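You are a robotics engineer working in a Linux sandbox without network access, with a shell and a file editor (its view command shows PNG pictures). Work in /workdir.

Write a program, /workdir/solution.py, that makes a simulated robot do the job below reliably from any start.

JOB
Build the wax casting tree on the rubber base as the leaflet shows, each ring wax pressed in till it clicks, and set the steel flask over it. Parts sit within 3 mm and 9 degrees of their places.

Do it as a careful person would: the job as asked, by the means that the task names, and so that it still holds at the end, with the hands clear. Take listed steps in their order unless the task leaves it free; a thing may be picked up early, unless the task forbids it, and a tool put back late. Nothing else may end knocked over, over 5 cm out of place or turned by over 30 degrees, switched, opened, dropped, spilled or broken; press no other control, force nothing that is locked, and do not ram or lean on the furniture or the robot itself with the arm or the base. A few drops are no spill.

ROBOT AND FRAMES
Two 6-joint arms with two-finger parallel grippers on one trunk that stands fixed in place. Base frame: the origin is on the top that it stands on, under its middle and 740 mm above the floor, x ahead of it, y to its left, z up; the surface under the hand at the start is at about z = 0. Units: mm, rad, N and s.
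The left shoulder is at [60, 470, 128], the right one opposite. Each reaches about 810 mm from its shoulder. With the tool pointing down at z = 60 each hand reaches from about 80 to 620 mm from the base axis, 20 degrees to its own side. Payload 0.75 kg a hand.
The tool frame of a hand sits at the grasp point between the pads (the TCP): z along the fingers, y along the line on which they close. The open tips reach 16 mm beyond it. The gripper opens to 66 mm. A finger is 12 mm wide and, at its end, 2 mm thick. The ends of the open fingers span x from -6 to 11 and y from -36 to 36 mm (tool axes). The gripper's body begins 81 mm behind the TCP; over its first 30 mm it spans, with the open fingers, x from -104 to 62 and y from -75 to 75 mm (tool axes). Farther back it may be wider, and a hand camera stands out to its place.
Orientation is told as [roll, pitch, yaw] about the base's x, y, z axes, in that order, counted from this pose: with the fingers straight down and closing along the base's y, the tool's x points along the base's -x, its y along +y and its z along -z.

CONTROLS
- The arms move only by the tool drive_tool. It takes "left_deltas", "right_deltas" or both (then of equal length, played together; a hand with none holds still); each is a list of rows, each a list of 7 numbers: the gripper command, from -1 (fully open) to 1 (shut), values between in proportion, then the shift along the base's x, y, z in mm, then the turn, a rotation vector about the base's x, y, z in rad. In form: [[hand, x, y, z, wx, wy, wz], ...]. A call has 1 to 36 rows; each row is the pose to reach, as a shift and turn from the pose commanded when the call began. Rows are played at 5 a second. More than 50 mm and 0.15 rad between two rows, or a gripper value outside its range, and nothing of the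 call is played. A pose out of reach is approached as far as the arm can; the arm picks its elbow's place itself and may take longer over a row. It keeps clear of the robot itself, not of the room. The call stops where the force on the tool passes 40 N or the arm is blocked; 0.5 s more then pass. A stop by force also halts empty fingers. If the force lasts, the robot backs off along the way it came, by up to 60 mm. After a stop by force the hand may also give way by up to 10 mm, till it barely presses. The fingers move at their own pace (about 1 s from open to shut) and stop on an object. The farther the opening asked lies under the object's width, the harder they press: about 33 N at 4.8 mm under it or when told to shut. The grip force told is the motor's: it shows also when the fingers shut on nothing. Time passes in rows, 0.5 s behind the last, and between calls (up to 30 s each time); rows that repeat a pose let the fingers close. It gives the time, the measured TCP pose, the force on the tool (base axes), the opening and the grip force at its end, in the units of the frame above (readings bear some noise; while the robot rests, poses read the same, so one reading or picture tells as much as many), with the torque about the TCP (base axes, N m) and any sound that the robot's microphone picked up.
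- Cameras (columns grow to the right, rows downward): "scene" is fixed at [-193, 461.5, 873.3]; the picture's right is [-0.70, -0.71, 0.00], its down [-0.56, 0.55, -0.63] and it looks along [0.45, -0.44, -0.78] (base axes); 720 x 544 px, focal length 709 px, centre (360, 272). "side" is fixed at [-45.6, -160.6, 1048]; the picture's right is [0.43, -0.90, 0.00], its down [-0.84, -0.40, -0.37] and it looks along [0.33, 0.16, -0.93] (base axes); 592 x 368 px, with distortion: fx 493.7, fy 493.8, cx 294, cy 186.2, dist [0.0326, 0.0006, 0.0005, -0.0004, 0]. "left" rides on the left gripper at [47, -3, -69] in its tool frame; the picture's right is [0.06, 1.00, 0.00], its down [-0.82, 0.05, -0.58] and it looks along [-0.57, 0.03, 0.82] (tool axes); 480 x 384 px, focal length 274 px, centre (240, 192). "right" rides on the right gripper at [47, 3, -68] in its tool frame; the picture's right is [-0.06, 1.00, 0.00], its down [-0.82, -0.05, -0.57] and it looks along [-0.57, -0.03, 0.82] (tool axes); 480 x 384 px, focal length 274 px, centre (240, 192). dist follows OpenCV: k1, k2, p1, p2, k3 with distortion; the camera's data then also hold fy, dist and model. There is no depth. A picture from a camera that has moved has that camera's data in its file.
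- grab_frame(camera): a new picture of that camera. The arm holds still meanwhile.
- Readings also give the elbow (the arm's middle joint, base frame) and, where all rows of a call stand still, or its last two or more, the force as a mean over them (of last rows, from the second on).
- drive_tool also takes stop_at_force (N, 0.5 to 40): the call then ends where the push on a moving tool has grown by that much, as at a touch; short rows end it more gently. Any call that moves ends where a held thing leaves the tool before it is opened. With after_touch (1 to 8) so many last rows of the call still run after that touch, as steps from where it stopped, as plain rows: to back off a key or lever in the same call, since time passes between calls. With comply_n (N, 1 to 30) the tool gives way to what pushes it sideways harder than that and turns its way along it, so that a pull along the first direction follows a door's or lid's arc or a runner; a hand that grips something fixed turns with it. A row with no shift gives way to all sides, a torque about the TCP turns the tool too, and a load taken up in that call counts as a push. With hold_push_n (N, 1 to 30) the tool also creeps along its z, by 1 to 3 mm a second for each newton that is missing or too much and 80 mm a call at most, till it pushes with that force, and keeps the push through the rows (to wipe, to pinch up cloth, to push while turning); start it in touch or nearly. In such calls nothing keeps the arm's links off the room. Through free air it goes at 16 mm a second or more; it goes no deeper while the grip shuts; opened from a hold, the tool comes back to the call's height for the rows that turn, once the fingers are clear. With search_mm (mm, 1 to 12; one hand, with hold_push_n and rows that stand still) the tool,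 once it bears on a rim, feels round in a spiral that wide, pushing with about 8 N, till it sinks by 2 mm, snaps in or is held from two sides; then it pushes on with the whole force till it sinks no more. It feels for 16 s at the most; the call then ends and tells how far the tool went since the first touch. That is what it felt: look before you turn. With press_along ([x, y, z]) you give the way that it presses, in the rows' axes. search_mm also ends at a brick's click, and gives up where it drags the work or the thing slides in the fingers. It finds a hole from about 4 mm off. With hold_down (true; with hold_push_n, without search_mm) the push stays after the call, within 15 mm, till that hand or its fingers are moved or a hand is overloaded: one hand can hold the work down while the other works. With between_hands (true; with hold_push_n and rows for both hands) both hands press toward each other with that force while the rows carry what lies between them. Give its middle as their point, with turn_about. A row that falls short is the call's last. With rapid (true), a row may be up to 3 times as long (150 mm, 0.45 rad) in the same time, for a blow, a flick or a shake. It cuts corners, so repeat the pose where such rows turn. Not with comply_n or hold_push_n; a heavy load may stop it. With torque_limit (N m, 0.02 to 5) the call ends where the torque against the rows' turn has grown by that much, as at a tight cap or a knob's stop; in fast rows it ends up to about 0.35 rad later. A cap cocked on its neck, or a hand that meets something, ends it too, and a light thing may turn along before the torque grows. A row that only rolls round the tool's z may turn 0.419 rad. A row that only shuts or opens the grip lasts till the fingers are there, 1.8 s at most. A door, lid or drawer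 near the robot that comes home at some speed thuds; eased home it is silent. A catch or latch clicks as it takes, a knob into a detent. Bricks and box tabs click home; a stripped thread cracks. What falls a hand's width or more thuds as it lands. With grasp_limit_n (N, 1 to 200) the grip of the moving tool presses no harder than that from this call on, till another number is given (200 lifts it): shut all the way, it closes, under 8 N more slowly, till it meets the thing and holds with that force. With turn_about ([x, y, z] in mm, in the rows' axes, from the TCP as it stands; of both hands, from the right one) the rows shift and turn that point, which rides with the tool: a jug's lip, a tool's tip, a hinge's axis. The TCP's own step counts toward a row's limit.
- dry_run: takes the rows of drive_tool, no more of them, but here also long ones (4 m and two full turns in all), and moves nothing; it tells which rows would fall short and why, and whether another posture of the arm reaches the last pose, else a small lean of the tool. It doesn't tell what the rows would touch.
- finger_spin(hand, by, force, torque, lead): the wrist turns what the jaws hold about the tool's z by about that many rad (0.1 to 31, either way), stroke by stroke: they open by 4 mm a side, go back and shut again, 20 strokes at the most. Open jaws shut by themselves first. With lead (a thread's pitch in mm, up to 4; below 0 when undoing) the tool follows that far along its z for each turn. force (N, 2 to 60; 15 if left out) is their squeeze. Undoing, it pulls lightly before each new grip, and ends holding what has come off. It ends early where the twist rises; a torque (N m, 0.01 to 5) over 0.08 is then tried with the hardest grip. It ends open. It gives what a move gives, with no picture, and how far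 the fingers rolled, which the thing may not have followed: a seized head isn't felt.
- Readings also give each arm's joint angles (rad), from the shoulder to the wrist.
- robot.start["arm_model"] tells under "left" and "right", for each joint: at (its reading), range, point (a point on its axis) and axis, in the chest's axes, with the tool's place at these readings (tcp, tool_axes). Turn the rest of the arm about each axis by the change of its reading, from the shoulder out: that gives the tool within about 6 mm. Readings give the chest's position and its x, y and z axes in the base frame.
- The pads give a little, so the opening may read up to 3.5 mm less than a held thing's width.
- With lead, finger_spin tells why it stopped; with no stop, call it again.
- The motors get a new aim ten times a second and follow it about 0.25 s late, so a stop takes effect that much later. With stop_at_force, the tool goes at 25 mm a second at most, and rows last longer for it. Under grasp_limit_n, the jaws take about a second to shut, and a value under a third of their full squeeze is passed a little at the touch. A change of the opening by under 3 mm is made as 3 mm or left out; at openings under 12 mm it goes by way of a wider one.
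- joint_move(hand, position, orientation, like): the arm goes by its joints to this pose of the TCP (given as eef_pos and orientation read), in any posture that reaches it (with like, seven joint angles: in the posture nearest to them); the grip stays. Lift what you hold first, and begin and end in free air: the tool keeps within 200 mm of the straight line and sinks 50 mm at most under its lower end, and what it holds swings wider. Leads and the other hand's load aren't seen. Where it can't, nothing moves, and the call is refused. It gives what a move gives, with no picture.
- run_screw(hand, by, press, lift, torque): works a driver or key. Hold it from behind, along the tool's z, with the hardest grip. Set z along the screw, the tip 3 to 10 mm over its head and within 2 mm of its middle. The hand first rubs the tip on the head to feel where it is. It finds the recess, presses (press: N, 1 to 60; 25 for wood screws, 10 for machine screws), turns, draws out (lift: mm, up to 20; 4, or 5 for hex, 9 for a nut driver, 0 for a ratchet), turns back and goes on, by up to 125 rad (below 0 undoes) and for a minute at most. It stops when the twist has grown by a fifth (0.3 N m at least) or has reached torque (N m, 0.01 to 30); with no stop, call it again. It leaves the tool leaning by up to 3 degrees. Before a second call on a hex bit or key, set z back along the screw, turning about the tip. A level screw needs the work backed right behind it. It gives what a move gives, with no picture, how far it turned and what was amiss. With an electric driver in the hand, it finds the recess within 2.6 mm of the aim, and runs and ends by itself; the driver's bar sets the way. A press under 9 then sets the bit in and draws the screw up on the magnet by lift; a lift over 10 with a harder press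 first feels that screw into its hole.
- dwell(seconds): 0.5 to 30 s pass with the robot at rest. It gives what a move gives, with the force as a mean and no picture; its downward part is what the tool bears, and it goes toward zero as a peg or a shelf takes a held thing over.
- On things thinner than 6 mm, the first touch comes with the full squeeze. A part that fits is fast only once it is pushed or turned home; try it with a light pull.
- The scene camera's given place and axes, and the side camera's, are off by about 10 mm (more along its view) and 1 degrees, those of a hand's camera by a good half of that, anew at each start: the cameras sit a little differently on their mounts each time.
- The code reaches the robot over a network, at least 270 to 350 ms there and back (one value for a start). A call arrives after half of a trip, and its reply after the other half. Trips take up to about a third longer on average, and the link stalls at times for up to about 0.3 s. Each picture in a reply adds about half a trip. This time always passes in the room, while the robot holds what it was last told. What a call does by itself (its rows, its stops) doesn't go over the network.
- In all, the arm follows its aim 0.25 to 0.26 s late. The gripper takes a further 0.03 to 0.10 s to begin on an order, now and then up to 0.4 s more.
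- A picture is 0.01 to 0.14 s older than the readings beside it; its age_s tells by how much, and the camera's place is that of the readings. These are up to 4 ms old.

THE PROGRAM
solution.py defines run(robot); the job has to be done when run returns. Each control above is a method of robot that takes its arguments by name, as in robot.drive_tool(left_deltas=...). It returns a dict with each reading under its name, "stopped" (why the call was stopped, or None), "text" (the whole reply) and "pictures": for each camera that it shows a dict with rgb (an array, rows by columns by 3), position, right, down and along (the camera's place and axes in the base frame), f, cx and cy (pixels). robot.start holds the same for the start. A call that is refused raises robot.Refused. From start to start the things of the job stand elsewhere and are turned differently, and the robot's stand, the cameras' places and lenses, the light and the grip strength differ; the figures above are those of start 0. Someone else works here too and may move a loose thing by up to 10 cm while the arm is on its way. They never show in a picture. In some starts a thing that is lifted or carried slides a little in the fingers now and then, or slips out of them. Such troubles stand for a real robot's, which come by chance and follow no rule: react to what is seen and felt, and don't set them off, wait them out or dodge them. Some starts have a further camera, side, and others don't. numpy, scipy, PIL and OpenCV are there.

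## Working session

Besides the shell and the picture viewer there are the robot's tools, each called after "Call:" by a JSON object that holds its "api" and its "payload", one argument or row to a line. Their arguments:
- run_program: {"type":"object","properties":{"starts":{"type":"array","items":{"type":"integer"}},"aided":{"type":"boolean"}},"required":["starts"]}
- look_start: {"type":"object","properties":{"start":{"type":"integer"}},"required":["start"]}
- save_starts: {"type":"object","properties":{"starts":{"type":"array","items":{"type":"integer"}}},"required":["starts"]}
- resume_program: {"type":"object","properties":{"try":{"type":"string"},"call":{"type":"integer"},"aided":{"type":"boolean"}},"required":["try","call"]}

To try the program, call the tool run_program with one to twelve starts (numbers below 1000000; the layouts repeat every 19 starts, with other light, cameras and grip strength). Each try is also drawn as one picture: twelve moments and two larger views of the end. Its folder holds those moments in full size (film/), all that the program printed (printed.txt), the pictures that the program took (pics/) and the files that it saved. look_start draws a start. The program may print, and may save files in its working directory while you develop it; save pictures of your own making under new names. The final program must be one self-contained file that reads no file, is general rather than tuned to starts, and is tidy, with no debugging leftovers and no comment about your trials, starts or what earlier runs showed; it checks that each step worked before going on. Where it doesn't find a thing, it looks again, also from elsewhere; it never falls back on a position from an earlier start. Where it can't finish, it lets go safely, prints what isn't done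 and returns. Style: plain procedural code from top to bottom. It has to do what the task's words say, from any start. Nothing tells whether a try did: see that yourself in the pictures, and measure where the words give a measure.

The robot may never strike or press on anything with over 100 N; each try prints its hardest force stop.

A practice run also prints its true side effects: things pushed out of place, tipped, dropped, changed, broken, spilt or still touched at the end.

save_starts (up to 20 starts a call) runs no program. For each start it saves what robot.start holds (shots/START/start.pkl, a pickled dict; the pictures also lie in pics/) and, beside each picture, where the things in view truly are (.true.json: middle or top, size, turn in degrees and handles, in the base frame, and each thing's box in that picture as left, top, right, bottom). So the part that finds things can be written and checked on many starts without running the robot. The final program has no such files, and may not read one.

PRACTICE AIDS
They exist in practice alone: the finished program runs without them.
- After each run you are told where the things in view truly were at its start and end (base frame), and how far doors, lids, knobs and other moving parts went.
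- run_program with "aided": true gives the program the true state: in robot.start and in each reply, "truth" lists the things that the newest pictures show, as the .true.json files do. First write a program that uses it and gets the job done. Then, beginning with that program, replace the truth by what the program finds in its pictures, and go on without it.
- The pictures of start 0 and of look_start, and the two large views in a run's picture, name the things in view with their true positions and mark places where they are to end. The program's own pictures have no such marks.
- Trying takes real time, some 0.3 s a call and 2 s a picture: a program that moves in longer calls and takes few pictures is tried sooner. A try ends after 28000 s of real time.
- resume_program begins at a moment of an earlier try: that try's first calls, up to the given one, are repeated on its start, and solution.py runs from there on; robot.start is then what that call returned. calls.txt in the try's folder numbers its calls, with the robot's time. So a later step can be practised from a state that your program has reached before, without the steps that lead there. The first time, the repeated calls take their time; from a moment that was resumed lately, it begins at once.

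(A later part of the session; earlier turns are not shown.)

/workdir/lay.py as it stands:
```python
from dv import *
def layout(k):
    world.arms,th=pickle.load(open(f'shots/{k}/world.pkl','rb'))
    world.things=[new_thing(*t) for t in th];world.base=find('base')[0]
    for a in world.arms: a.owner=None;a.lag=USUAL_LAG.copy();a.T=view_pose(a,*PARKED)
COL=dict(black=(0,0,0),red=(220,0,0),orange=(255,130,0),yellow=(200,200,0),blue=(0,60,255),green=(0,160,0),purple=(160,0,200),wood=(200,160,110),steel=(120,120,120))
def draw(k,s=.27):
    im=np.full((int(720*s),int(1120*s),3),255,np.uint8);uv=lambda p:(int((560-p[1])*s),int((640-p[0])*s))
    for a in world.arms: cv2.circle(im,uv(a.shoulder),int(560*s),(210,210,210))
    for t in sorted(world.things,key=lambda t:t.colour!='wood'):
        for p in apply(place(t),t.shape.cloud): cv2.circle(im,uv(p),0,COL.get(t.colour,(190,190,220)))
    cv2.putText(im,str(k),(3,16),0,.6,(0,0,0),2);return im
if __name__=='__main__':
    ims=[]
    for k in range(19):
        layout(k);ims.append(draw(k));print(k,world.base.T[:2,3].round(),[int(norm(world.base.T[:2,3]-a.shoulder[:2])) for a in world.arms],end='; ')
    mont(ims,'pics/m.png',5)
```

```bash
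cd /workdir && cat src/p4.py src/p5.py
```

```text
# ---------------------------------------------------------------- survey

# Views of the table: bearing from the shoulder toward the table's middle, distance from
# the shoulder, height, and the hand's swivel, backward lean and sideways lean.
VIEWS = [(.2, 350, 250, 0, .15, 0), (.6, 400, 240, -.6, .3, -.15), (1., 430, 225, 0, .15, 0),
         (1.15, 440, 200, -1.2, .35, -.2), (1.3, 390, 230, .5, .3, .1), (1.75, 250, 240, 0, .45, 0),
         (1.2, 260, 240, -.5, .3, .25), (.8, 330, 200, 1., .4, .2), (.6, 230, 240, 0, .3, 0),
         (.1, 240, 240, .4, .5, -.2)]
PARKED = (.05, 280, 240, 0, 0, 0)
WANTED = {('base', 'black'): 1, ('flask', 'steel'): 1, ('rod', 'red'): 1, ('spacer', 'red'): 1,
          ('runner', 'orange'): 1, ('runner', 'yellow'): 1,
          ('blue', 'blue'): 4, ('green', 'green'): 4, ('purple', 'purple'): 1}


def view_pose(arm, bearing, distance, height, swivel, back, sideways):
    way = -arm.side
    return (on_table(*arm.shoulder[:2], way * bearing) @ shift(distance, 0, height) @ turn(z=way * swivel)
            @ turn(way * sideways, back) @ DOWN)


def fit_fingers(pic, camera):
    """How well the fingers' outline fits, and the camera's pose on the hand that follows from it."""
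    bare = Record(**{**vars(pic), 'opening': 1e3, 'T': pic.hand @ camera})
    pair = [new_thing(kind, 'black', T) for kind, (_, T, _) in zip(('finger', 'thumb'), fingers(pic))]
    result = fit(bare, pair, trust([8, 8, 8, .01, .01, .01]), 50, (25, 18, 12, 8, 5, 3, 2))
    return result.score, inv(result.T @ shift(y=-pic.opening / 2)) @ bare.T


def calibrate_camera(arm, pics):
    """Finds the camera's colour cast and its true place on the hand."""
    arm.cast = np.median([colour_cast(pic.rgb[:len(pic.rgb) // 2]) for pic in pics], 0)
    rough = [fit_fingers(develop(pic), arm.camera @ shift(z=depth))
             for pic, depth in zip(pics, np.linspace(-22, 22, len(pics)))]
    start = pose(arm.camera[:3, :3], max(rough, key=lambda r: r[0])[1][:3, 3])
    fine = sorted((fit_fingers(pic, start) for pic in pics), key=lambda r: -r[0])
    arm.camera = nudge(start, np.median([diff(camera, start) for _, camera in fine[:7]], 0))
    for pic in pics:
        locate_camera(pic)


def sightings(pics, slack):
    seen = []
    for pic in pics:
        for colour in KINDS:
            for thing in detect(pic, colour, slack):
                thing.pic, thing.in_camera = pic, inv(pic.T) @ thing.T
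                seen.append(thing)
    return seen


def group_sightings(seen, gate):
    """Lists of the sightings that show one and the same thing, the clearest first."""
    groups = []
    for thing in sorted(seen, key=lambda t: -t.merit):
        near = [(apart(g[0].T, thing.T), k) for k, g in enumerate(groups)
                if (g[0].kind, g[0].colour, g[0].rest) == (thing.kind, thing.colour, thing.rest)
                and not any(t.pic is thing.pic for t in g)]
        if near and min(near)[0] < gate:
            groups[min(near)[1]].append(thing)
        else:
            groups.append([thing])
    return sorted(groups, key=lambda g: -sum(t.merit - .6 for t in g))


def calibrate_arms(pics, groups):
    """Adjusts both arms' errors till all views agree on where things rest on the table."""
    sigma = np.r_[np.tile([.03] * 6 + [.004] * 4 + [1.2] * 3 + [.005] * 3, 2), [.002] * 6 * len(pics),
                  [100.] * 2 * len(groups)]
    spots = [np.mean([t.T[:2, 3] for t in g], 0) for g in groups]
    x = np.r_[world.arms[0].errors, world.arms[1].errors, np.zeros(len(sigma) - 32)]
    for softness in (1e5, 1e4, 1e3, 100, 20, 10, 10):
        A, b = np.diag(sigma ** -2), -x / sigma ** 2
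        for g, group in enumerate(groups):
            for thing in group:
                arm, lie = thing.pic.arm, RESTS[thing.kind][thing.rest][0]
                own = 16 * (arm is world.arms[1]) + np.arange(16)
                play = 32 + 6 * [p is thing.pic for p in pics].index(True) + np.arange(6)
                spot = 32 + 6 * len(pics) + 2 * g + np.arange(2)
                q = joints(arm, thing.pic.read)
                terms = error_terms(arm, q)
                hand = chain(arm, q + terms @ x[own[:10]] + x[play])[2] @ nudge(TIPS, x[own[10:]])
                T, R = hand @ arm.camera @ thing.in_camera, hand[:3, :3]
                miss = np.r_[T[:2, 3] - spots[g] - x[spot], T[2, 3] - lie[2, 3],
                             np.cross(UP, T[:3, :3] @ lie[2, :3])[:2]]
                by_joints = jacobian(arm, q, T[:3, 3])
                by_hand = np.block([[R, np.cross(R.T, T[:3, 3] - hand[:3, 3]).T], [0 * R, R]])
                J = np.c_[by_joints @ terms, by_hand, by_joints, -np.eye(6, 2)][:5]
                sight = np.r_[T[:3, 3] - thing.pic.T[:3, 3], 0, 0] * .2 / thing.shape.radius
                spread = np.linalg.inv(thing.fit.info + trust([30, 30, 30, .3, .3, .3]))[:5, :5]
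                W = np.linalg.inv(4 * spread + np.outer(sight, sight) + np.diag([.05, .05, .05, 1e-5, 1e-5]))
                W /= 1 + miss @ W @ miss / softness
                index = np.r_[own, play, spot]
                A[np.ix_(index, index)] += J.T @ W @ J
                b[index] -= J.T @ W @ miss
        x += np.linalg.solve(A, b)
    world.arms[0].errors, world.arms[1].errors = x[:16], x[16:32]
    for pic in pics:
        locate_camera(pic)


def settled(thing):
    """A thing's pose set flat on the table, the way that it rests."""
    lie = RESTS[thing.kind][thing.rest][0] if thing.rest else shift()
    spot = thing.T @ inv(lie)
    return on_table(*spot[:2, 3], yaw_of(spot)) @ lie


def holder_of(thing):
    """The rack or block in which a thing stands, if any."""
    for t in world.things:
        if thing.rest == 'racked' and t.colour == 'wood':
            if (abs(apply(inv(t.T), thing.T[:3, 3])) < t.shape.cloud.max(0))[:2].all():
                return t


def sweep(pics, points, tangents, spots):
    """For each spot (x, y), how well an outline set down there lies on edges in all pictures."""
    total, count = np.zeros(len(spots)), np.zeros(len(spots))
    points = (points + np.c_[spots, np.zeros(len(spots))][:, None]).astype(np.float32)
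    for pic in pics:
        shade = np.log(cv2.GaussianBlur(pic.luma, (0, 0), 1.2) + 20)
        slope = np.dstack([cv2.Sobel(shade, cv2.CV_32F, 1, 0), cv2.Sobel(shade, cv2.CV_32F, 0, 1)])
        doubled = (slope[..., 0] + 1j * slope[..., 1]) ** 2
        doubled = cv2.GaussianBlur((doubled / (abs(doubled) + .02)).view(np.float32).reshape(slope.shape), (0, 0), 1.5)
        clear = cv2.erode((render(pic, fingers(pic)) == 0).astype(np.uint8), np.ones((13, 13)))
        pixels = project(pic, points)
        way = project(pic, points + tangents) - pixels
        angle = 2 * np.arctan2(way[..., 1], way[..., 0])
        edge = sample(doubled, pixels)
        shown = in_view(pic, pixels) & (sample(clear, pixels, cv2.INTER_NEAREST) > 0)
        total -= ((edge[..., 0] * np.cos(angle) + edge[..., 1] * np.sin(angle)) * shown).sum(1)
        count += shown.sum(1)
    return total / (count + points.shape[1])


def grid(x0, x1, y0, y1, step):
    return np.mgrid[x0:x1 + 1e-6:step, y0:y1 + 1e-6:step].reshape(2, -1).T


def find_leaflet(pics):
    s = np.linspace(0, 1, 12)[:, None]
    lines = [([0, -210, 0], [0, 210, 0]), ([0, 0, 0], [0, 210, 0]),
             ([0, -210, 0], [100, 0, 198]), ([0, 210, 0], [100, 0, 198])]
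    points = np.concatenate([a + s * np.array(d) for a, d in lines])
    tangents = np.concatenate([np.tile(d / norm(d), (len(s), 1)) for _, d in lines])
    spots, found = grid(330, 600, -200, 200, 5), []
    for yaw in np.arange(-.2, .21, .02):
        merit = sweep(pics, apply(turn(z=yaw), points), apply(turn(z=yaw), tangents), spots)
        found.append((merit.max(), *spots[merit.argmax()], yaw))
    return new_thing('leaflet', None, on_table(*max(found)[1:]))


def find_flask(pics, spots):
    """The flask's rim and the near half of its foot stand out as edges, though its colour does not."""
    a = np.arange(32) * PI / 16
    circle = np.c_[np.cos(a), np.sin(a), 0 * a]
    points = np.r_[44.5 * circle + 120 * UP, 45 * circle[::2]]
    solid = np.concatenate([apply(t.T, t.shape.cloud) for t in world.things if t.colour is None])
    spots = spots[cKDTree(solid[:, :2]).query(spots)[0] > 35]
    merit = sweep(pics, points, np.cross(UP, np.r_[circle, circle[::2]]), spots)
    return new_thing('flask', 'steel', on_table(*spots[merit.argmax()])) if merit.max() > .2 else None


def find_holders(pics):
    """The wooden racks and the rod's block, from a map of where the pictures show wood."""
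    cells = np.dstack([*np.mgrid[0:600:2., -500:500:2.], np.full((300, 500), 16.)])
    votes, views = np.zeros((2, 300, 500))
    for pic in pics:
        pixels = project(pic, cells)
        shown = in_view(pic, pixels) & (sample(render(pic, fingers(pic)), pixels, cv2.INTER_NEAREST) == 0)
        shown = shown * (1 - sample(pic.masks['blue'] + pic.masks['red'], pixels))
        if any(t.kind == 'flask' for t in world.things):
            flask = [(t.shape, t.T, t.colour) for t in world.things if t.kind == 'flask']
            shown *= sample(render(pic, flask), pixels, cv2.INTER_NEAREST) == 0
        votes, views = votes + shown * sample(pic.masks['wood'], pixels), views + shown
    wood = cv2.morphologyEx((votes > .6 * views + .1).astype(np.uint8), cv2.MORPH_CLOSE, np.ones((15, 15)))
    wood = cv2.morphologyEx(wood, cv2.MORPH_OPEN, np.ones((7, 7)))
    found = []
    for contour in cv2.findContours(wood, cv2.RETR_EXTERNAL, cv2.CHAIN_APPROX_NONE)[0]:
        (x, y), (a, b), angle = cv2.minAreaRect(cells[contour[:, 0, 1], contour[:, 0, 0], :2].astype(np.float32))
        kind = 'rack' if 150 < max(a, b) < 245 else 'block' if 38 < max(a, b) < 70 else None
        if kind and 24 < min(a, b) < 55:
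            found.append(new_thing(kind, 'wood', on_table(x, y, np.radians(angle) + (a > b) * PI / 2)))
    return found


def missing():
    return {key: n - sum((t.kind, t.colour) == key for t in world.things) for key, n in WANTED.items()}


def adopt(groups):
    """Takes the best-seen things into the world, as far as such things are missing."""
    for group in groups:
        thing = group[0]
        if missing()[thing.kind, thing.colour] and not any(
                t.colour == thing.colour and apart(place(t), thing.T) < 14 for t in world.things):
            thing.T[:2, 3] = np.median([t.T[:2, 3] for t in group], 0)
            if holder_of(thing):
                thing.T[:3, :3] = holder_of(thing).T[:3, :3]
            world.things.append(new_thing(thing.kind, thing.colour, settled(thing), thing.rest))


def understand(pics):
    """Calibrates cameras and arms on the first pictures, and maps the table."""
    for arm in world.arms:
        calibrate_camera(arm, [pic for pic in pics if pic.arm is arm])
    seen = sightings(pics, 12)
    for gate, unsure in ((40, ('rod', 'blue')), (14, ('rod',))):
        groups = group_sightings([t for t in seen if t.kind not in unsure], gate)
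        calibrate_arms(pics, [g for g in groups if len(g) > 1])
        for thing in seen:
            thing.T = thing.pic.T @ thing.in_camera
    world.things = [find_leaflet(pics), new_thing('post', None, shift(x=-5))]
    world.things += [new_thing('pedestal', None, shift(*arm.shoulder[:2])) for arm in world.arms]
    world.things += filter(None, [find_flask(pics, grid(-40, 600, -520, 520, 5))])
    world.things += find_holders(pics)
    groups = group_sightings(sightings(pics, 2), 12)
    calibrate_arms(pics, [g for g in groups if len(g) > 1])
    adopt(groups)


def survey():
    """Both hands look the table over from above."""
    world.arms = [new_arm(name, world.robot.start) for name in ('left', 'right')]
    for arm in world.arms:
        pin_aim(arm)
        move(arm, [joints_for(arm, view_pose(arm, *PARKED))])
    pics = []
    for arm in world.arms:
        for view in VIEWS:
            move(arm, [joints_for(arm, view_pose(arm, *view))] * 2)
            pics.append(look(arm))
        move(arm, [joints_for(arm, view_pose(arm, *PARKED))])
    understand(pics)


# ---------------------------------------------------------------- keeping clear

# Gripper rail, camera, bracket and wrist in the hand's frame, as lowest and highest corner.
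HAND_BOXES = np.array([[(-34, -75, -127), (26, 75, -96)], [(26, -25, -135), (59, 25, -79)],
                       [(-108, -30, -165), (-30, 30, -116)], [(-35, -40, -245), (35, 40, -127)]], float)


def other(arm):
    return world.arms[arm is world.arms[0]]


def cloud_of(things):
    return np.concatenate([apply(place(t), t.shape.cloud) for t in things])


def obstacles(arm, *ignored):
    """Points on everything but what the arm holds, and on the other hand."""
    hand = np.concatenate([box(*corners.T.ravel())[::9, 0] for corners in HAND_BOXES])
    return np.r_[cloud_of(all_but(*ignored, *load(arm))), apply(other(arm).T, hand)]


def outside(margins):
    return norm(np.maximum(margins, 0)) + np.minimum(margins.max(-1), 0)


def clearance(arm, hand, opening, points):
    """The room left around the fingers, and around the rest of the hand and the forearm."""
    origins = chain(arm, joints(arm, hand @ inv(TIPS)))[0]
    elbow, forearm = origins[2], origins[3] - origins[2]
    tall = points[points[:, 2] > origins[3, 2] - 110] - elbow
    body = norm(tall - np.outer(np.clip(tall @ forearm / FOREARM ** 2, 0, 1), forearm)).min(initial=99) - 45
    local = apply(inv(hand), points)
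    local = local[(abs(local - [-25, 0, -110]) < [125, 115, 160]).all(1)]
    for low, high in HAND_BOXES:
        body = min(body, outside(np.maximum(low - local, local - high)).min(initial=99),
                   hand[2, 3] + np.minimum(hand[2, :3] * low, hand[2, :3] * high).sum())
    x, y, z = local.T
    y = abs(y) - opening / 2
    x0, x1, y0, y1 = (np.interp(-z, [-s[4] for s in FINGER], [s[k] for s in FINGER]) for k in range(4))
    margins = np.c_[np.maximum(x0 - x, x - x1), np.maximum(y0 - y, y - y1), np.maximum(z, -96 - z)]
    return outside(margins).min(initial=99), body


def raised(arm, hand, height, inward=0.):
    """The pose at another height, drawn toward the shoulder as far as the arm's reach needs."""
    toward = np.r_[arm.shoulder[:2] - hand[:2, 3], 0]
    poses = [shift(*toward / norm(toward) * (inward + d) + (height - hand[2, 3]) * UP) @ hand
             for d in range(0, 130, 5)]
    return next((T for T in poses if joint_room(arm, T) > -.02), poses[0])


def route_room(arm, stations, points, near):
    """The least room for the hand and its load on the way through these joint angles."""
    carried = apply(inv(arm.T), cloud_of(load(arm)))[::5] if load(arm) else np.zeros((1, 3))
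    room = 99.
    for q in subdivide(np.array(stations), .09):
        hand = true_hand(arm, chain(arm, np.clip(q, JOINT_LOW, JOINT_HIGH))[2])
        cargo = apply(hand, carried)
        room = min(room, cargo[:, 2].min(), near.query(cargo, distance_upper_bound=40)[0].min(),
                   *clearance(arm, hand, arm.opening, points))
        if room < 0:
            break
    return room


def travel(arm, goal):
    """Goes up, across as low as is safe, and down to the goal."""
    points = obstacles(arm)
    near, routes = cKDTree(points), []
    lowest = max(min(arm.T[2, 3], goal[2, 3]), 40)
    for inward, height in [(d, h) for d in (0, 60, 140) for h in lowest + np.arange(0, 240, 30) if h < 330]:
        ends = [raised(arm, T, max(height, T[2, 3])) for T in (arm.T, goal)]
        poses = [ends[0], *[raised(arm, T, T[2, 3], inward) for T in ends if inward], ends[1]]
        routes.append((route_room(arm, [joints_for(arm, T) for T in poses], points, near), poses))
        if routes[-1][0] > 24:
            break
    room, poses = max(routes, key=lambda r: r[0])
    if room < 3:
        raise Trouble('there is no clear way for the arm')
    pin_aim(arm)
    move(arm, [joints_for(arm, T) - arm.lag.mean(0) for T in poses + [goal]], 30 if load(arm) else 42)


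def steer(arm, goal, step=6., free=True):
    """Moves the hand straight to the goal, leading each joint by the lag that it has in that direction."""
    way = diff(goal, arm.T)
    count = int(max(norm(way[:3]) / step, norm(way[3:]) / .06)) + 1
    path = np.array([joints_for(arm, nudge(arm.T, way * k / count)) for k in range(count + 1)])
    rising = .5 + np.clip((path[-1] - path[0]) / .003, -.5, .5)
    share = np.array([1 - rising, rising])
    move(arm, np.r_[path, path[-1:]] - (share * arm.lag).sum(0))
    if free:
        arm.lag += .35 * share * np.clip(joints(arm, arm.read) - path[-1], -.02, .02)


def settle_at(arm, goal, tolerance=1., tries=3):
    for _ in range(tries):
        steer(arm, goal)
        if norm(diff(arm.T, goal) * [1, 1, .6, 30, 30, 30]) < tolerance:
            break


def park(arm):
    if norm(arm.T[:3, 3] - view_pose(arm, *PARKED)[:3, 3]) > 40:
        travel(arm, view_pose(arm, *PARKED))
```

```bash
cd /workdir && cat src/p6.py src/p7.py
```

```text
# ---------------------------------------------------------------- planning

TILTS = (0, .25, -.25, .5, -.5)
ROUND = np.arange(12) * PI / 6
RINGS = ('blue', 'green', 'purple')
# The turns after which each kind of thing is the same as before.
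SYMMETRIES = dict(rod=QUARTERS, runner=QUARTERS, flask=[turn(z=a) for a in ROUND],
                  spacer=[turn(z=a) @ flip for a in ROUND for flip in (shift(), shift(z=34) @ turn(x=PI))],
                  **{kind: QUARTERS[::2] for kind in RINGS})
SOCKETS = [(0, BRANCH), (BRANCH, 0), (-BRANCH, 0), (0, -BRANCH)]  # from the back to the front
# How far above its seat each kind of thing starts to go in or on.
ENTRY = dict(rod=16, runner=60, spacer=48, flask=110, blue=7, green=7, purple=7)


def fan(point, yaws, tilts, width, depth=0., cost=0.):
    """Grasps about a point of a thing: the hand's pose in the thing's frame, the width, and a price."""
    return [Record(T=point @ turn(z=yaw) @ turn(y=tilt) @ DOWN @ shift(z=depth), width=width, cost=cost)
            for yaw in yaws for tilt in tilts]


def grasps(kind):
    """A thing that lies flat is taken at half a right angle, so that the opposite lean stands it up."""
    square, across, steep = ROUND[::3], ROUND[3::6], (1.25, PI / 2, 1.9)
    if kind == 'rod':
        return (fan(shift(z=33), square, TILTS, 8.) + fan(shift(z=33), square, [.785], 8., -1)
                + fan(shift(z=38), square, steep, 8., 1.5))
    if kind == 'runner':
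        return [g for tilt in TILTS for g in fan(shift(z=7.5 + 4 * abs(tilt)), square, [tilt], 16.5)]
    if kind == 'spacer':
        return [g for end in SYMMETRIES[kind][:2] for g in fan(end @ shift(z=26), ROUND, TILTS + (.785,), 17.8, 3)
                ] + fan(shift(z=17), ROUND, [PI / 2], 17.8, 4)
    if kind == 'flask':
        return [g for bearing in ROUND for g in fan(turn(z=bearing) @ shift(0, 44.2, 102), (0, PI), TILTS, 1.5)]
    found = fan(shift(z=-3.7), across, TILTS + (.65, .785), 21.3) + fan(shift(z=-3), across, [.95], 21.3, .6)
    for roll in (0, .4, -.4):
        found += fan(turn(y=roll), across, steep, 21.3, 1.4, 5 * abs(roll))
        found += fan(turn(y=roll) @ shift(z=3), across, [2.15], 21.3, .6, 5 * abs(roll))
        found += fan(turn(y=roll + PI), across, steep, 21.3, 1.4, 5 * abs(roll))
        found += fan(turn(y=roll + PI) @ shift(z=-3.7), across, [.785], 21.3, 0, 5 * abs(roll))
    height, width = dict(blue=(4.5, 7.4), green=(7, 9.8), purple=(8.5, 14))[kind]
    return found + fan(shift(z=height), (0, PI), TILTS, width)


def pose_cost(arm, hand, opening, points, rise):
    """How awkward a pose of the hand is; infinite where it is out of reach or would touch something."""
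    lean = np.arccos(np.clip(-hand[2, 2], -1, 1))
    if lean > 1 or abs(hand[2, 1]) > .2 or hand[2, 3] < 4.9 * abs(hand[2, 0]):
        return np.inf
    room = min(joint_room(arm, hand), joint_room(arm, shift(z=rise) @ hand))
    if room < .03:
        return np.inf
    by_fingers, by_body = clearance(arm, hand, opening, points)
    if by_fingers < .8 or by_body < 10:
        return np.inf
    return .4 / room + 16 / (by_fingers + 1) + 40 / by_body + 5 * lean - hand[2, 0]


def options(thing, poses, margin, rise):
    """The ways in which an arm can hold a thing at one of the poses, the least awkward first."""
    points, found = cloud_of(all_but(thing)), []
    for grasp in grasps(thing.kind):
        for arm in world.arms:
            cost, k = min((pose_cost(arm, T @ grasp.T, grasp.width + margin, points, rise), k)
                          for k, T in enumerate(poses))
            if cost < np.inf:
                found.append(Record(cost=cost + grasp.cost, arm=arm, grasp=grasp, thing=thing, goal=poses[k]))
    return sorted(found, key=lambda way: way.cost)


def free_spots(thing, *ends):
    """Spots of the table with room for a thing, those nearest to the given poses first."""
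    spots = grid(20, 480, -400, 400, 20)
    room = cKDTree(cloud_of(all_but(thing))[:, :2]).query(spots)[0] - min(thing.shape.radius, 46)
    detour = sum(norm(spots - T[:2, 3]) ** 2 for T in ends) ** .5 + 4 * np.maximum(45 - room, 0)
    return spots[room > 16][np.argsort(detour[room > 16])]


def resting_poses(kind, spot):
    for rest, (lie, _) in RESTS[kind].items():
        if rest == 'upright' or rest == 'lying' and kind != 'spacer':
            yield from ((rest, on_table(*spot, yaw) @ lie) for yaw in ROUND)


def best_way(ways, T, points):
    """Of these ways to hold a thing, the one that suits the pose T best, with the cost of both."""
    return min(((w.cost + pose_cost(w.arm, T @ w.grasp.T, w.grasp.width + 12, points, 35), w) for w in ways),
               key=lambda pair: pair[0])


def plan_relay(takes, mounts):
    """Where to set a thing down so that it can be taken again, by either arm, in a way that mounts it."""
    thing, plans = takes[0].thing, []
    points, reach = cloud_of(all_but(thing)), 560 + 44 * (thing.kind == 'flask')
    spots = [spot for spot in free_spots(thing, thing.T, world.base.T)
             if all(any(norm(spot - w.arm.shoulder[:2]) < reach for w in ways) for ways in (takes, mounts))]
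    for spot in spots[:12] + spots[12:200:8]:
        for rest, T in resting_poses(thing.kind, spot):
            later = best_way(mounts[:40], T, points)[0]
            if later < min((plan.cost for plan in plans), default=np.inf):
                cost, way = best_way(takes[:40], T, points)
                if cost < np.inf:
                    plans.append(Record(**{**vars(way), 'cost': cost + later, 'goal': T, 'rest': rest}))
    return plans


def plan_move(things, seat):
    """The best next move that brings one of these things to the seat, or else nearer to it."""
    plans = []
    for thing in things:
        takes = options(thing, [thing.T], 12, 35)
        mounts = options(thing, [seat @ S for S in SYMMETRIES[thing.kind]], 0, ENTRY[thing.kind] + 10)
        for take in takes:
            plans += [Record(**{**vars(mount), 'cost': take.cost + mount.cost, 'rest': None}) for mount in mounts
                      if mount.arm is take.arm and np.array_equal(mount.grasp.T, take.grasp.T)]
        if takes and mounts:
            thing.ways = takes, mounts
    for thing in things:
        ways = vars(thing).pop('ways', None)
        if ways and min((plan.cost for plan in plans), default=np.inf) > ways[0][0].cost + ways[1][0].cost + 12:
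            plans += plan_relay(*ways)
    if not plans:
        raise Trouble(f'neither arm can bring the {things[0].kind} to its place')
    return min(plans, key=lambda plan: plan.cost)


def choose_front():
    """Turns the base's frame by quarters till a leaning hand comes at the tree most easily from its -y side."""
    base, points = world.base, cloud_of(all_but(*tree()))
    hands = [shift(*spot, 90) @ turn(z=-PI / 2) @ turn(y=.85) @ DOWN for spot in SOCKETS + [(0, 0)]]

    def cost(T, arm):
        fetch = np.mean([norm(t.T[:3, 3] - arm.shoulder) for t in loose('green', 'green')] or [0])
        return sum(min(pose_cost(arm, T @ hand, 22, points, 20), 99) for hand in hands) + .02 * fetch

    base.T = min((base.T @ Q for Q in QUARTERS), key=lambda T: min(cost(T, arm) for arm in world.arms))


# ---------------------------------------------------------------- watching

def refit(pic, thing, slide=0):
    """Updates a resting or mounted thing from a picture; tells whether it shows there."""
    swivel = 1e-4 if thing.kind in ('base', 'flask', 'spacer') and thing.rest != 'lying' else .1
    if thing.owner is None:
        anchor, prior = settled(thing), trust([6, 6, 1.5, .01, .01, swivel])
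    else:
        play = .7 if thing.kind == 'rod' else 2
        anchor = place(thing.owner) @ thing.seat @ turn(z=yaw_of(thing.T))
        prior = trust([play, play, play / 2, .05, .05, swivel])
    reaches = (20, 14, 10, 6, 4, 2) if slide and thing.kind == 'flask' else (8, 6, 4, 2)
    result = fit(pic, [thing], prior, slide, reaches, anchor)
    log('refit', thing.kind, f'{result.score:.2f} {result.length:.0f}', diff(result.T, place(thing)) * DEG, diff(result.T, anchor)[2:] * DEG[2:])
    if result.score < .55 or result.length < 30:
        return False
    put(thing, result.T, thing.owner)
    return True


def refit_held(pic, thing):
    """Updates where a thing sits between the fingers, even if it has slid; tells whether it shows there."""
    prior = trust([1.5, .4, 1., .04, .06, .04], pic.hand, place(thing))
    result = fit(pic, [thing], prior, 0, (8, 5, 3, 2), pic.hand @ thing.gripped)
    moved = diff(result.T, pic.hand @ thing.gripped)
    if result.score < .72 or moved @ prior @ moved > 9:
        for slide in (0, 40):
            slid = fit(pic, [thing], prior / 25, slide, (18, 14, 10, 8, 5, 3, 2))
            log('slid?', f'{result.score:.2f} {slid.score:.2f} {moved @ prior @ moved:.1f}')
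            if slid.score > result.score and slid.length > 30:
                result, thing.gripped = slid, inv(pic.hand) @ slid.T
    log('held', thing.kind, f'{result.score:.2f} {result.length:.0f}', diff(inv(pic.hand) @ result.T, thing.gripped) * DEG)
    if result.score < .5 or result.length < 30:
        return False
    put(thing, result.T, pic.arm)
    return True


def lineage(thing):
    return lineage(thing.owner) + [thing] if thing else []


def watch(arm, thing=None, slide=0):
    """Looks at what the hand holds, and at a thing with all that it is mounted on."""
    pic = look(arm)
    for held in load(arm):
        if not refit_held(pic, held):
            raise Trouble(f'the {title(held)} does not show in the fingers')
    unseen = [t for t in lineage(thing) if not refit(pic, t, slide if t.owner is None else slide // 3)]
    if unseen and (slide or unseen[-1] is thing):
        world.astray = unseen[0]
        raise Trouble(f'the {title(unseen[0])} does not show where it was')
    return pic


def find_hole(pic):
    """Turns the base's frame till its square hole lies on the dark square in the picture."""
    side = np.c_[np.full(7, 4.3), np.linspace(-3.4, 3.4, 7), np.full(7, 22.)]
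    pairs = np.stack([np.concatenate([apply(Q, side + [d, 0, 0]) for Q in QUARTERS]) for d in (-.6, .6)])
    spots, found = np.c_[grid(-1.5, 1.5, -1.5, 1.5, .25), np.zeros(169)], []
    for yaw in np.radians(np.arange(-45, 45, .5)):
        points = apply(world.base.T, apply(turn(z=yaw), pairs)[:, None] + spots[:, None])
        inner, outer = (sample(pic.luma, project(pic, p)) for p in points)
        found.append((((outer - inner) / (outer + inner + 10)).mean(1).max(), yaw))
    log('hole', f'{max(found)[0]:.2f} {min(found)[0]:.2f}', np.degrees(max(found)[1]), np.degrees(yaw_of(world.base.T) + max(found)[1]) % 90)
    world.base.T = world.base.T @ turn(z=max(found)[1])


def find_tree_turn(pic):
    """After the base was moved: the turn at which the parts on it fit the picture best."""
    base, found = world.base, []
    for T in [base.T @ turn(z=yaw) for yaw in np.arange(-PI / 2, PI / 2, .1)]:
        base.T = T
        result = fit(pic, load(base), trust([2, 2, 1, .02, .02, .05]))
        found.append((result.score, T @ turn(z=diff(result.T, place(load(base)[0]))[5])))
    base.T = max(found, key=lambda f: f[0])[1]


def search_views(thing):
    """Views around where a thing was last seen, and then all over the table."""
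    arm = min(world.arms, key=lambda a: apart(a.T, place(thing)))
    x, y = place(thing)[:2, 3] - arm.shoulder[:2]
    bearing, distance = -arm.side * np.arctan2(y, x), np.hypot(x, y)
    views = [(arm, view_pose(arm, bearing + aside, np.clip(distance + out, 220, 490), 180, swivel, .1, 0))
             for aside, out, swivel in ((0, -50, 0), (0, 30, 0), (-.15, -30, 1), (.15, -30, -1))]
    return views + [(a, view_pose(a, *view) @ turn(z=swivel))
                    for swivel in (.3, -.3) for a in (arm, other(arm)) for view in VIEWS]


def search(thing):
    """Finds a thing again that is not where it was thought to be."""
    pics = []
    for arm, view in search_views(thing):
        park(other(arm))
        travel(arm, view)
        if not load(arm) and arm.opening < 60:
            set_opening(arm, 66)
        pics.append(look(arm))
        if thing.seat is not None and all([refit(pics[-1], t, 8) for t in lineage(thing)]):
            return
        if thing.seat is not None and load(thing):
            continue
        world.things = all_but(thing)
        if thing.kind == 'flask':
            found = [find_flask(pics[-4:], grid(-40, 600, -520, 520, 5))] if len(pics) > 2 else []
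        else:
            found = detect(pics[-1], thing.colour)
        world.things.append(thing)
        found = [t for t in found if t and t.kind == thing.kind]
        if found:
            match = min(found, key=lambda t: apart(t.T, place(thing)))
            keep_turn = turn(z=yaw_of(thing.T) - yaw_of(match.T)) if thing is world.base else shift()
            thing.T, thing.rest, thing.owner, thing.seat = settled(match) @ keep_turn, match.rest, None, None
            if load(thing):
                find_tree_turn(pics[-1])
            log('FOUND', thing.kind, thing.rest, thing.T[:3, 3])
            return
    raise Trouble(f'the {title(thing)} is nowhere to be seen')
```

```bash
cd /workdir && cat src/p8.py; cat pl.py pla.sh; cat dv.py show.py
```

```text
# ---------------------------------------------------------------- handling

SQUEEZE = dict(rod=200, runner=200, flask=200, spacer=7, blue=7, green=7, purple=7)  # thin wax cracks in a firm grip
# Sideways offsets at which a tight fit is tried, one after another.
PROBES = [(0, 0)] * 2 + [(r * np.cos(a), r * np.sin(a)) for r, n in ((.6, 5), (0, 1), (1.1, 7)) for a in np.arange(n) * 4 * PI / n]


def lift(arm, height, step=6.):
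    steer(arm, shift(z=height) @ arm.T, step, free=False)


def take_hold(arm, thing, grasp):
    """Lowers the fingers around a thing, correcting by sight on the way, and closes them."""
    def hand(height):
        return shift(z=height) @ place(thing) @ grasp.T

    top = cloud_of([thing])[:, 2].max() - hand(0)[2, 3]
    park(other(arm))
    set_opening(arm, grasp.width + 12)
    travel(arm, hand(top + 32))
    for height, slide, tolerance in ((top + 11, 25, 2), (4, 0, 1.2), (0, 0, .9)):
        watch(arm, thing, slide)
        settle_at(arm, hand(height), tolerance)
    for _ in range(4):
        set_opening(arm, 0, grasp_limit_n=SQUEEZE[thing.kind])
        if arm.opening < grasp.width + 1:
            break
        lift(arm, .7)
    log('gripped', thing.kind, arm.opening, arm.reply[arm.name + '_finger_force'], diff(inv(arm.T) @ hand(0), np.eye(4)) * DEG)
    if not -2.5 < arm.opening - grasp.width < 1.5:
        raise Trouble(f'the fingers did not close on the {title(thing)}')


def pick_up(arm, thing, grasp):
    take_hold(arm, thing, grasp)
    offset = diff(inv(arm.T) @ thing.T @ grasp.T, np.eye(4)) * [1, 0, 1, 0, 1, 0]  # the fingers centre the rest
    thing.T = thing.gripped = nudge(np.eye(4), offset) @ inv(grasp.T)
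    thing.owner, thing.width = arm, arm.opening
    lift(arm, 30)
    watch(arm)


def let_go(arm, thing, owner, gap=9.):
    """Opens the fingers a little and draws them straight up, clear of what they held."""
    set_opening(arm, arm.opening + (4 if thing.kind == 'purple' and owner else gap))
    put(thing, place(thing), owner)
    lift(arm, cloud_of(tree() if owner else [thing])[:, 2].max() + 18 - arm.T[2, 3], 4)


def set_down(arm, thing, T):
    """Lowers a held thing to the table in about this pose, and lets go."""
    travel(arm, shift(z=30) @ T @ inv(thing.T))
    refit_held(look(arm), thing)
    settle_at(arm, shift(z=4) @ T @ inv(thing.T), 1.5)
    steer(arm, shift(z=-1) @ T @ inv(thing.T), 3, free=False)
    let_go(arm, thing, None, 12)


def get_rid_of(arm, thing):
    """Sets a held thing down on a free spot, however it sits in the fingers."""
    points = obstacles(arm)
    drop = min(cloud_of([thing])[:, 2].min(), arm.T[2, 3] - 5)
    for spot in free_spots(thing, arm.T)[::3]:
        for yaw in (0, .8, -.8):
            T = shift(*spot, -drop) @ turn(z=yaw) @ shift(*-place(thing)[:2, 3]) @ place(thing)
            if pose_cost(arm, T @ inv(thing.T), arm.opening + 12, points, 40, 2.) < 30:
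                return set_down(arm, thing, T)
    raise Trouble(f'there is no room to set the {title(thing)} down')


def home(parent, seat):
    """Where a part belongs. Rings follow their runner's hub, but not the slack in its turn."""
    if parent.kind == 'runner':
        return pose(world.base.T[:3, :3], place(parent)[:3, 3]) @ seat
    return world.base.T @ (seat if parent is world.base else parent.seat @ seat)


def mouth(kind, parent, seat):
    """The thing that a part goes into or over, and the part's pose when it just begins to."""
    if kind in ('runner', 'spacer'):
        rod = next(t for t in tree() if t.kind == 'rod')
        return rod, upright(place(rod) @ shift(z=76))
    entry = place(parent) @ seat @ shift(z=dict(rod=16, flask=11.5).get(kind, STEM_TIP - COLLAR))
    return parent, pose(upright(world.base.T)[:3, :3], entry[:3, 3])


def stops(kind):
    """The heights above the mouth at which the hand stops to look."""
    return (118, 102, 80, 40, 10) if kind == 'flask' else (26, 8)


def turn_to_suit(arm, thing, goal, rise):
    """Counts a held thing's pose from that one of its like sides which suits the arm best at the goal."""
    points = cloud_of(all_but(thing))
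    cost, k = min((pose_cost(arm, goal @ inv(thing.T @ S), arm.opening, points, rise, 1.), k)
                  for k, S in enumerate(SYMMETRIES[thing.kind]))
    if cost == np.inf:
        raise Trouble(f'the {title(thing)} cannot be mounted the way that it is held')
    thing.T, thing.gripped = thing.T @ SYMMETRIES[thing.kind][k], thing.gripped @ SYMMETRIES[thing.kind][k]


def insert(arm, thing, parent, seat):
    """Lines a held part up over its place, feels it in with light touches, lets it down and lets go."""
    def entry():
        return mouth(thing.kind, parent, seat)[1]

    def hand(height, ahead=0., aside=0.):
        T = entry() @ inv(thing.T)
        return shift(*height * UP + aside * T[:3, 1] + ahead * np.cross(UP, T[:3, 1])) @ T

    guide, heights = mouth(thing.kind, parent, seat)[0], stops(thing.kind)
    rise = entry()[2, 3] + heights[0] - home(parent, seat)[2, 3]
    peek = (-8, 14) if guide.kind == 'rod' else (0, 0)  # in line, the part would hide the rod
    turn_to_suit(arm, thing, home(parent, seat), rise)
    travel(arm, hand(heights[0] + 4, *peek))
    pic = watch(arm, guide, 25)
    if thing.kind == 'rod':
        find_hole(pic)
        turn_to_suit(arm, thing, home(parent, seat), rise)
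        travel(arm, hand(heights[0]))
        find_hole(watch(arm, guide, 25))
    for height in heights[1:-1]:
        settle_at(arm, hand(height), 1.5)
        watch(arm, guide)
    for probe in PROBES:
        if any(peek):
            steer(arm, hand(heights[0], *peek))
            watch(arm, guide, 12)
            steer(arm, hand(heights[0] - 3))
        steer(arm, hand(heights[-1], *probe))
        if not any(peek):
            watch(arm, guide)
        settle_at(arm, hand(3.5, *probe), .8)
        steer(arm, hand(-7, *probe), 2.5, free=False)
        watch(arm, None if any(peek) else guide)
        offset = diff(place(thing), entry())
        log('PECK', thing.kind, offset * DEG, arm.reply[arm.name + '_mean force'])
        if offset[2] < -4 and norm(offset[:2]) < 4:
            break
        lift(arm, 8)
    else:
        raise Trouble(f'the {title(thing)} does not go in')
    for _ in range(1 if thing.kind in RINGS else 6):
        height = place(thing)[2, 3] - home(parent, seat)[2, 3]
        rest = .5 if thing.kind in RINGS else -2
        steer(arm, shift(z=max(height - 20, rest)) @ home(parent, seat) @ inv(thing.T), 3, free=False)
        log('SLIDE', thing.kind, diff(place(thing), home(parent, seat)) * DEG, arm.reply[arm.name + '_mean force'])
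        if place(thing)[2, 3] - home(parent, seat)[2, 3] < 1:
            break
    thing.seat, thing.rest = seat, None
    let_go(arm, thing, parent)
    thing.T = seat
    watch(arm, thing, 12)


def straighten(ring):
    """Takes a mounted ring from above and sets it, with what it is fixed to, square with the base."""
    way = (options(ring, [place(ring)], 12, 35) or [None])[0]
    if way:
        take_hold(way.arm, ring, way.grasp)
        for _ in range(2):
            watch(way.arm, ring)
            error = diff(home(ring.owner, ring.seat), place(ring)) * [1, 1, 0, 0, 0, 1]
            steer(way.arm, nudge(place(ring), error) @ inv(place(ring)) @ way.arm.T, 2, free=False)
        let_go(way.arm, ring, ring.owner)


def askew(ring):
    error = diff(place(ring), home(ring.owner, ring.seat))
    log('ASKEW?', ring.kind, error * DEG, np.degrees(yaw_of(ring.T)))
    return norm(error[:2]) > 1.8 or not ring.clicked and abs(error[5]) > .07


def hover_over(rings):
    """Brings a fingertip over each of two opposite rings, or both over one; gives the arm and its pose on the tops."""
    x, y = rings[0].seat[:2, 3]
    opening, yaws = (2 * BRANCH - 1.5, np.arctan2(y, x) + ROUND[3::6]) if len(rings) > 1 else (3, ROUND[::3])
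    top = shift(*np.mean([apply(place(r), r.shape.cloud.max(0) * UP) for r in rings], 0)) @ turn(z=yaw_of(world.base.T))
    points = cloud_of(all_but(*rings))
    cost, arm, G = min(((pose_cost(arm, top @ G, opening, points, 45) + .003 * apart(arm.T, top), arm, G)
                        for arm in world.arms for yaw in yaws for tilt in TILTS
                        for G in [turn(z=yaw) @ turn(y=tilt) @ DOWN @ shift(x=4.9 * np.sign(tilt))]),
                       key=lambda way: way[0])
    if cost == np.inf:
        raise Trouble('neither arm can press the rings in')
    park(other(arm))
    travel(arm, shift(z=max(100 - top[2, 3], 25)) @ top @ G)
    set_opening(arm, opening)
    return arm, G


def ring_tops(arm, rings, slide=0):
    """Looks at the rings; gives the pose midway between their tops."""
    pic = watch(arm, rings[0], slide)
    if not refit(pic, rings[-1]):
        watch(arm, rings[-1], slide)
    tops = [apply(place(ring), ring.shape.cloud.max(0) * UP) for ring in rings]
    return shift(*np.mean(tops, 0)) @ turn(z=yaw_of(place(rings[0].owner)))


def press(rings):
    """Presses rings in till they click. Opposite rings are pressed together, as one alone would tip the runner."""
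    for attempt in range(4):
        arm, G = hover_over(rings)
        top = ring_tops(arm, rings, 25)
        crooked = [ring for ring in rings if askew(ring)]
        if not crooked or attempt == 3:
            break
        straighten(crooked[0])
    steer(arm, shift(z=9) @ top @ G)
    top = ring_tops(arm, rings)
    settle_at(arm, shift(z=3.5) @ top @ G, .8, 4)
    goal = world.clicks + sum(not ring.clicked for ring in rings)
    steer(arm, shift(z=-2) @ top @ G, 2.5, free=False)
    touch, q = arm.T, joints(arm, arm.aim)
    for step in range(20):
        force = arm.reply[arm.name + '_mean force'][2]
        log('PRESS', diff(arm.T, top @ G) * DEG, arm.reply[arm.name + '_mean force'], arm.reply.get('heard'))
        if world.clicks >= goal or force > 12 + 10 * len(rings):
            break
        drift = diff(touch, arm.T) * [1, 1, 0, 1, 1, 1]
        q = q + .4 * (joints_for(arm, nudge(arm.T, drift)) - joints_for(arm, arm.T))
        q = q - jacobian(arm, q, arm.T[:3, 3])[2] * 3 / STIFFNESS
        move(arm, [q] * 3)
    move(arm, [joints_for(arm, shift(z=1) @ arm.T) - arm.lag.mean(0)], 4)
    lift(arm, max(100 - top[2, 3], 25))
    if world.clicks < goal:
        raise Trouble(f'a {title(rings[0])} did not click')
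    for ring in rings:
        ring.clicked = True
    ring_tops(arm, rings, 12)
    if askew(rings[0]):
        straighten(rings[0])


# ---------------------------------------------------------------- the job

def mount(kind, colour, parent, seat):
    """Fetches a part, by way of a spot on the table if need be, and puts it in its seat."""
    for _ in range(4):
        if any(t.owner is parent and np.array_equal(t.seat, seat) for t in world.things):
            return
        held = [t for arm in world.arms for t in load(arm)]
        if held:
            clicks = world.clicks
            insert(held[0].owner, held[0], parent, seat)
            held[0].clicked = world.clicks > clicks
            return
        rise = mouth(kind, parent, seat)[1][2, 3] + stops(kind)[0] - home(parent, seat)[2, 3]
        plan = plan_move(loose(kind, colour), home(parent, seat), rise)
        log('PLAN', kind, plan.arm.name, f'{plan.cost:.0f}', plan.rest, plan.goal[:3, 3], plan.grasp.width, plan.grasp.T[:3, 2])
        pick_up(plan.arm, plan.thing, plan.grasp)
        checkpoint('picked')
        if plan.rest:
            set_down(plan.arm, plan.thing, plan.goal)
            plan.thing.rest = plan.rest
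    raise Trouble(f'no good grip was found on the {colour} part')


def recover(keep=False):
    """After a setback, frees the hands and finds again whatever has gone astray."""
    for arm in world.arms:
        if not load(arm) and arm.grip > .99:
            set_opening(arm, arm.opening + 12)
        if arm.T[2, 3] < 130:
            lift(arm, 30)
    astray, world.astray = world.astray, None
    if astray:
        search(astray)
    for arm in world.arms:
        for thing in load(arm):
            if arm.opening < thing.width - 3:
                put(thing, place(thing), None)
            elif not astray:
                get_rid_of(arm, thing)
            if thing.owner is None:
                search(thing)


def persist(step, *details):
    """Does a step of the job, starting it afresh after a setback."""
    for attempt in range(6):
        try:
            if attempt:
                recover()
            return step(*details)
        except Trouble as trouble:
            print(f'Setback: {trouble}.')
            log('SETBACK', trouble)
    raise Trouble('too many setbacks')


def part(kind, colour):
    return next(t for t in world.things if (t.kind, t.colour) == (kind, colour))


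def leaflet_steps():
    """Does the leaflet's steps in their order, naming each before it begins."""
    base = world.base
    yield 'rod'
    persist(mount, 'rod', 'red', base, shift(z=6))
    for colour, ring_colour, height in (('orange', 'blue', 22), ('yellow', 'green', 68)):
        if colour == 'yellow':
            yield 'spacer'
            persist(mount, 'spacer', 'red', base, shift(z=34))
        elif len(tree()) < 3:
            choose_front()
        yield colour + ' runner'
        persist(mount, 'runner', colour, base, shift(z=height))
        runner = part('runner', colour)
        for socket in SOCKETS:
            yield ring_colour + ' rings'
            persist(mount, ring_colour, ring_colour, runner, shift(*socket, 12 + COLLAR))
        for axis in (0, 1):
            yield 'press'
            pair = [ring for ring in load(runner) if ring.seat[axis, 3]]
            if not all(ring.clicked for ring in pair):
                persist(press, pair)
    yield 'purple ring'
    persist(mount, 'purple', 'purple', part('rod', 'red'), shift(z=76 + COLLAR))
    yield 'press'
    if not part('purple', 'purple').clicked:
        persist(press, [part('purple', 'purple')])
    yield 'flask'
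    persist(mount, 'flask', 'steel', base, shift(z=5))
from lay import *
import json
def sim(k):
    layout(k);base=world.base;t0=time.time()
    tr=[t for t in json.load(open(f'shots/{k}/pics/000_scene.true.json'))['things'] if 'base' in t['name']]
    if tr: base.T=on_table(*base.T[:2,3],np.radians(tr[0]['yaw']))
    choose_front();out=[]
    steps=[('rod','red',shift(z=6)),('runner','orange',shift(z=22))]+[('blue','blue',shift(*Q,34+COLLAR)) for Q in SOCKETS]+[('spacer','red',shift(z=34)),('runner','yellow',shift(z=68))]+[('green','green',shift(*Q,80+COLLAR)) for Q in SOCKETS]+[('purple','purple',shift(z=82+COLLAR)),('flask','steel',shift(z=5))]
    for kind,col,seat in steps:
        s=kind[:2].upper()+':'
        for i in range(4):
            try: p=plan_move(loose(kind,col),base.T@seat)
            except Trouble: s+='FAIL';t=loose(kind,col)[0];put(t,base.T@seat,base);break
            lean=np.arccos(-(p.goal@p.grasp.T)[2,2].clip(-1,1))
            s+=f'{p.arm.name[0]}{p.cost:.0f}'+('>' if p.rest else f'/{lean:.1f}'.replace('0.','.').replace('/.0',''))
            if p.rest: p.thing.T=p.goal;p.thing.rest=p.rest
            else: put(p.thing,base.T@seat,base);break
        out.append(s)
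    print(k,f'{time.time()-t0:.0f}s',' '.join(out),flush=True)
for k in sys.argv[1:]: sim(int(k))
export OMP_NUM_THREADS=1 OPENBLAS_NUM_THREADS=1; (python3 pl.py 0 1 2 3 4 5 6 7 8 9 > /tmp/a.txt 2>&1 &  python3 pl.py 10 11 12 13 14 15 16 17 18 > /tmp/b.txt 2>&1; wait); cat /tmp/a.txt /tmp/b.txt
exec(open('/workdir/sol.py').read()+open('/workdir/src/dev.py').read())
from mont import mont
import glob,sys,time
def picnums(folder): return sorted(int(f.split('/')[-1][:-4]) for f in glob.glob(f'/workdir/runs/{folder}/v/*.pkl'))
def overlay(pic,things=None,scale=1,crop=None):
    im=cv2.resize(pic.rgb,None,fx=scale,fy=scale,interpolation=cv2.INTER_CUBIC)
    items=[(t.shape,place(t),t.colour) for t in (things if things is not None else world.things)]+fingers(pic)
    lab=render(pic,items)
    for k in range(len(items)):
        P,n,l=outline(pic,items,k,lab)
        if len(P):
            for u in ((project(pic,P)+.5)*scale-.5).round().astype(int): im[u[1]:u[1]+1+(scale>2),u[0]:u[0]+1+(scale>2)]=(255,0,255) if items[k][2] not in('purple','red','orange') else (0,255,255)
    if crop is not None:
        c,r=crop;u=project(pic,np.array(c,float)) if len(c)==3 else np.array(c)
        x,y=(np.clip(u,r,[480-r,384-r])*scale).astype(int);r=int(r*scale);im=im[y-r:y+r,x-r:x+r].copy()
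    cv2.putText(im,str(getattr(pic,'n','')),(3,14),0,.5,(255,255,0),1)
    return im
import pickle; unstrip=_unstrip
def misses(pic,thing,reach=2):
    items=[(thing.shape,place(thing),thing.colour)]+neighbours(pic,[thing])
    P,n,l=outline(pic,items,0,render(pic,items))
    if not len(P): return np.zeros((0,3)),np.zeros(0),np.zeros(0)
    u=project(pic,P);e,ok=find_edges(pic,thing.colour,u,n,reach)
    return apply(inv(place(thing)),P)[ok],((e-u)*n).sum(1)[ok],(apply(inv(pic.T),P)[:,2]/pic.f)[ok]
# show.py folder n[,n..] [scale] [crop radius] [cols] ; crop centred on the held thing / fingertips ; add 'r' to n for raw
from dv import *
f=sys.argv[1];f=[d.split('/')[-1] for d in sorted(glob.glob(f'/workdir/runs/*{f}*'))][-1]
sc=float(sys.argv[3]) if len(sys.argv)>3 else 1;r=int(sys.argv[4]) if len(sys.argv)>4 else 0;ims=[]
for n in sys.argv[2].split(','):
    pic=load_pic(f,int(n.rstrip('r')))
    ims.append(overlay(pic,[] if 'r' in n else None,sc,(apply(pic.hand,[0,0,15]),r) if r else None))
mont(ims,'/workdir/pics/m.png',int(sys.argv[5]) if len(sys.argv)>5 else max(1,min(len(ims),1500//ims[0].shape[1])))
```

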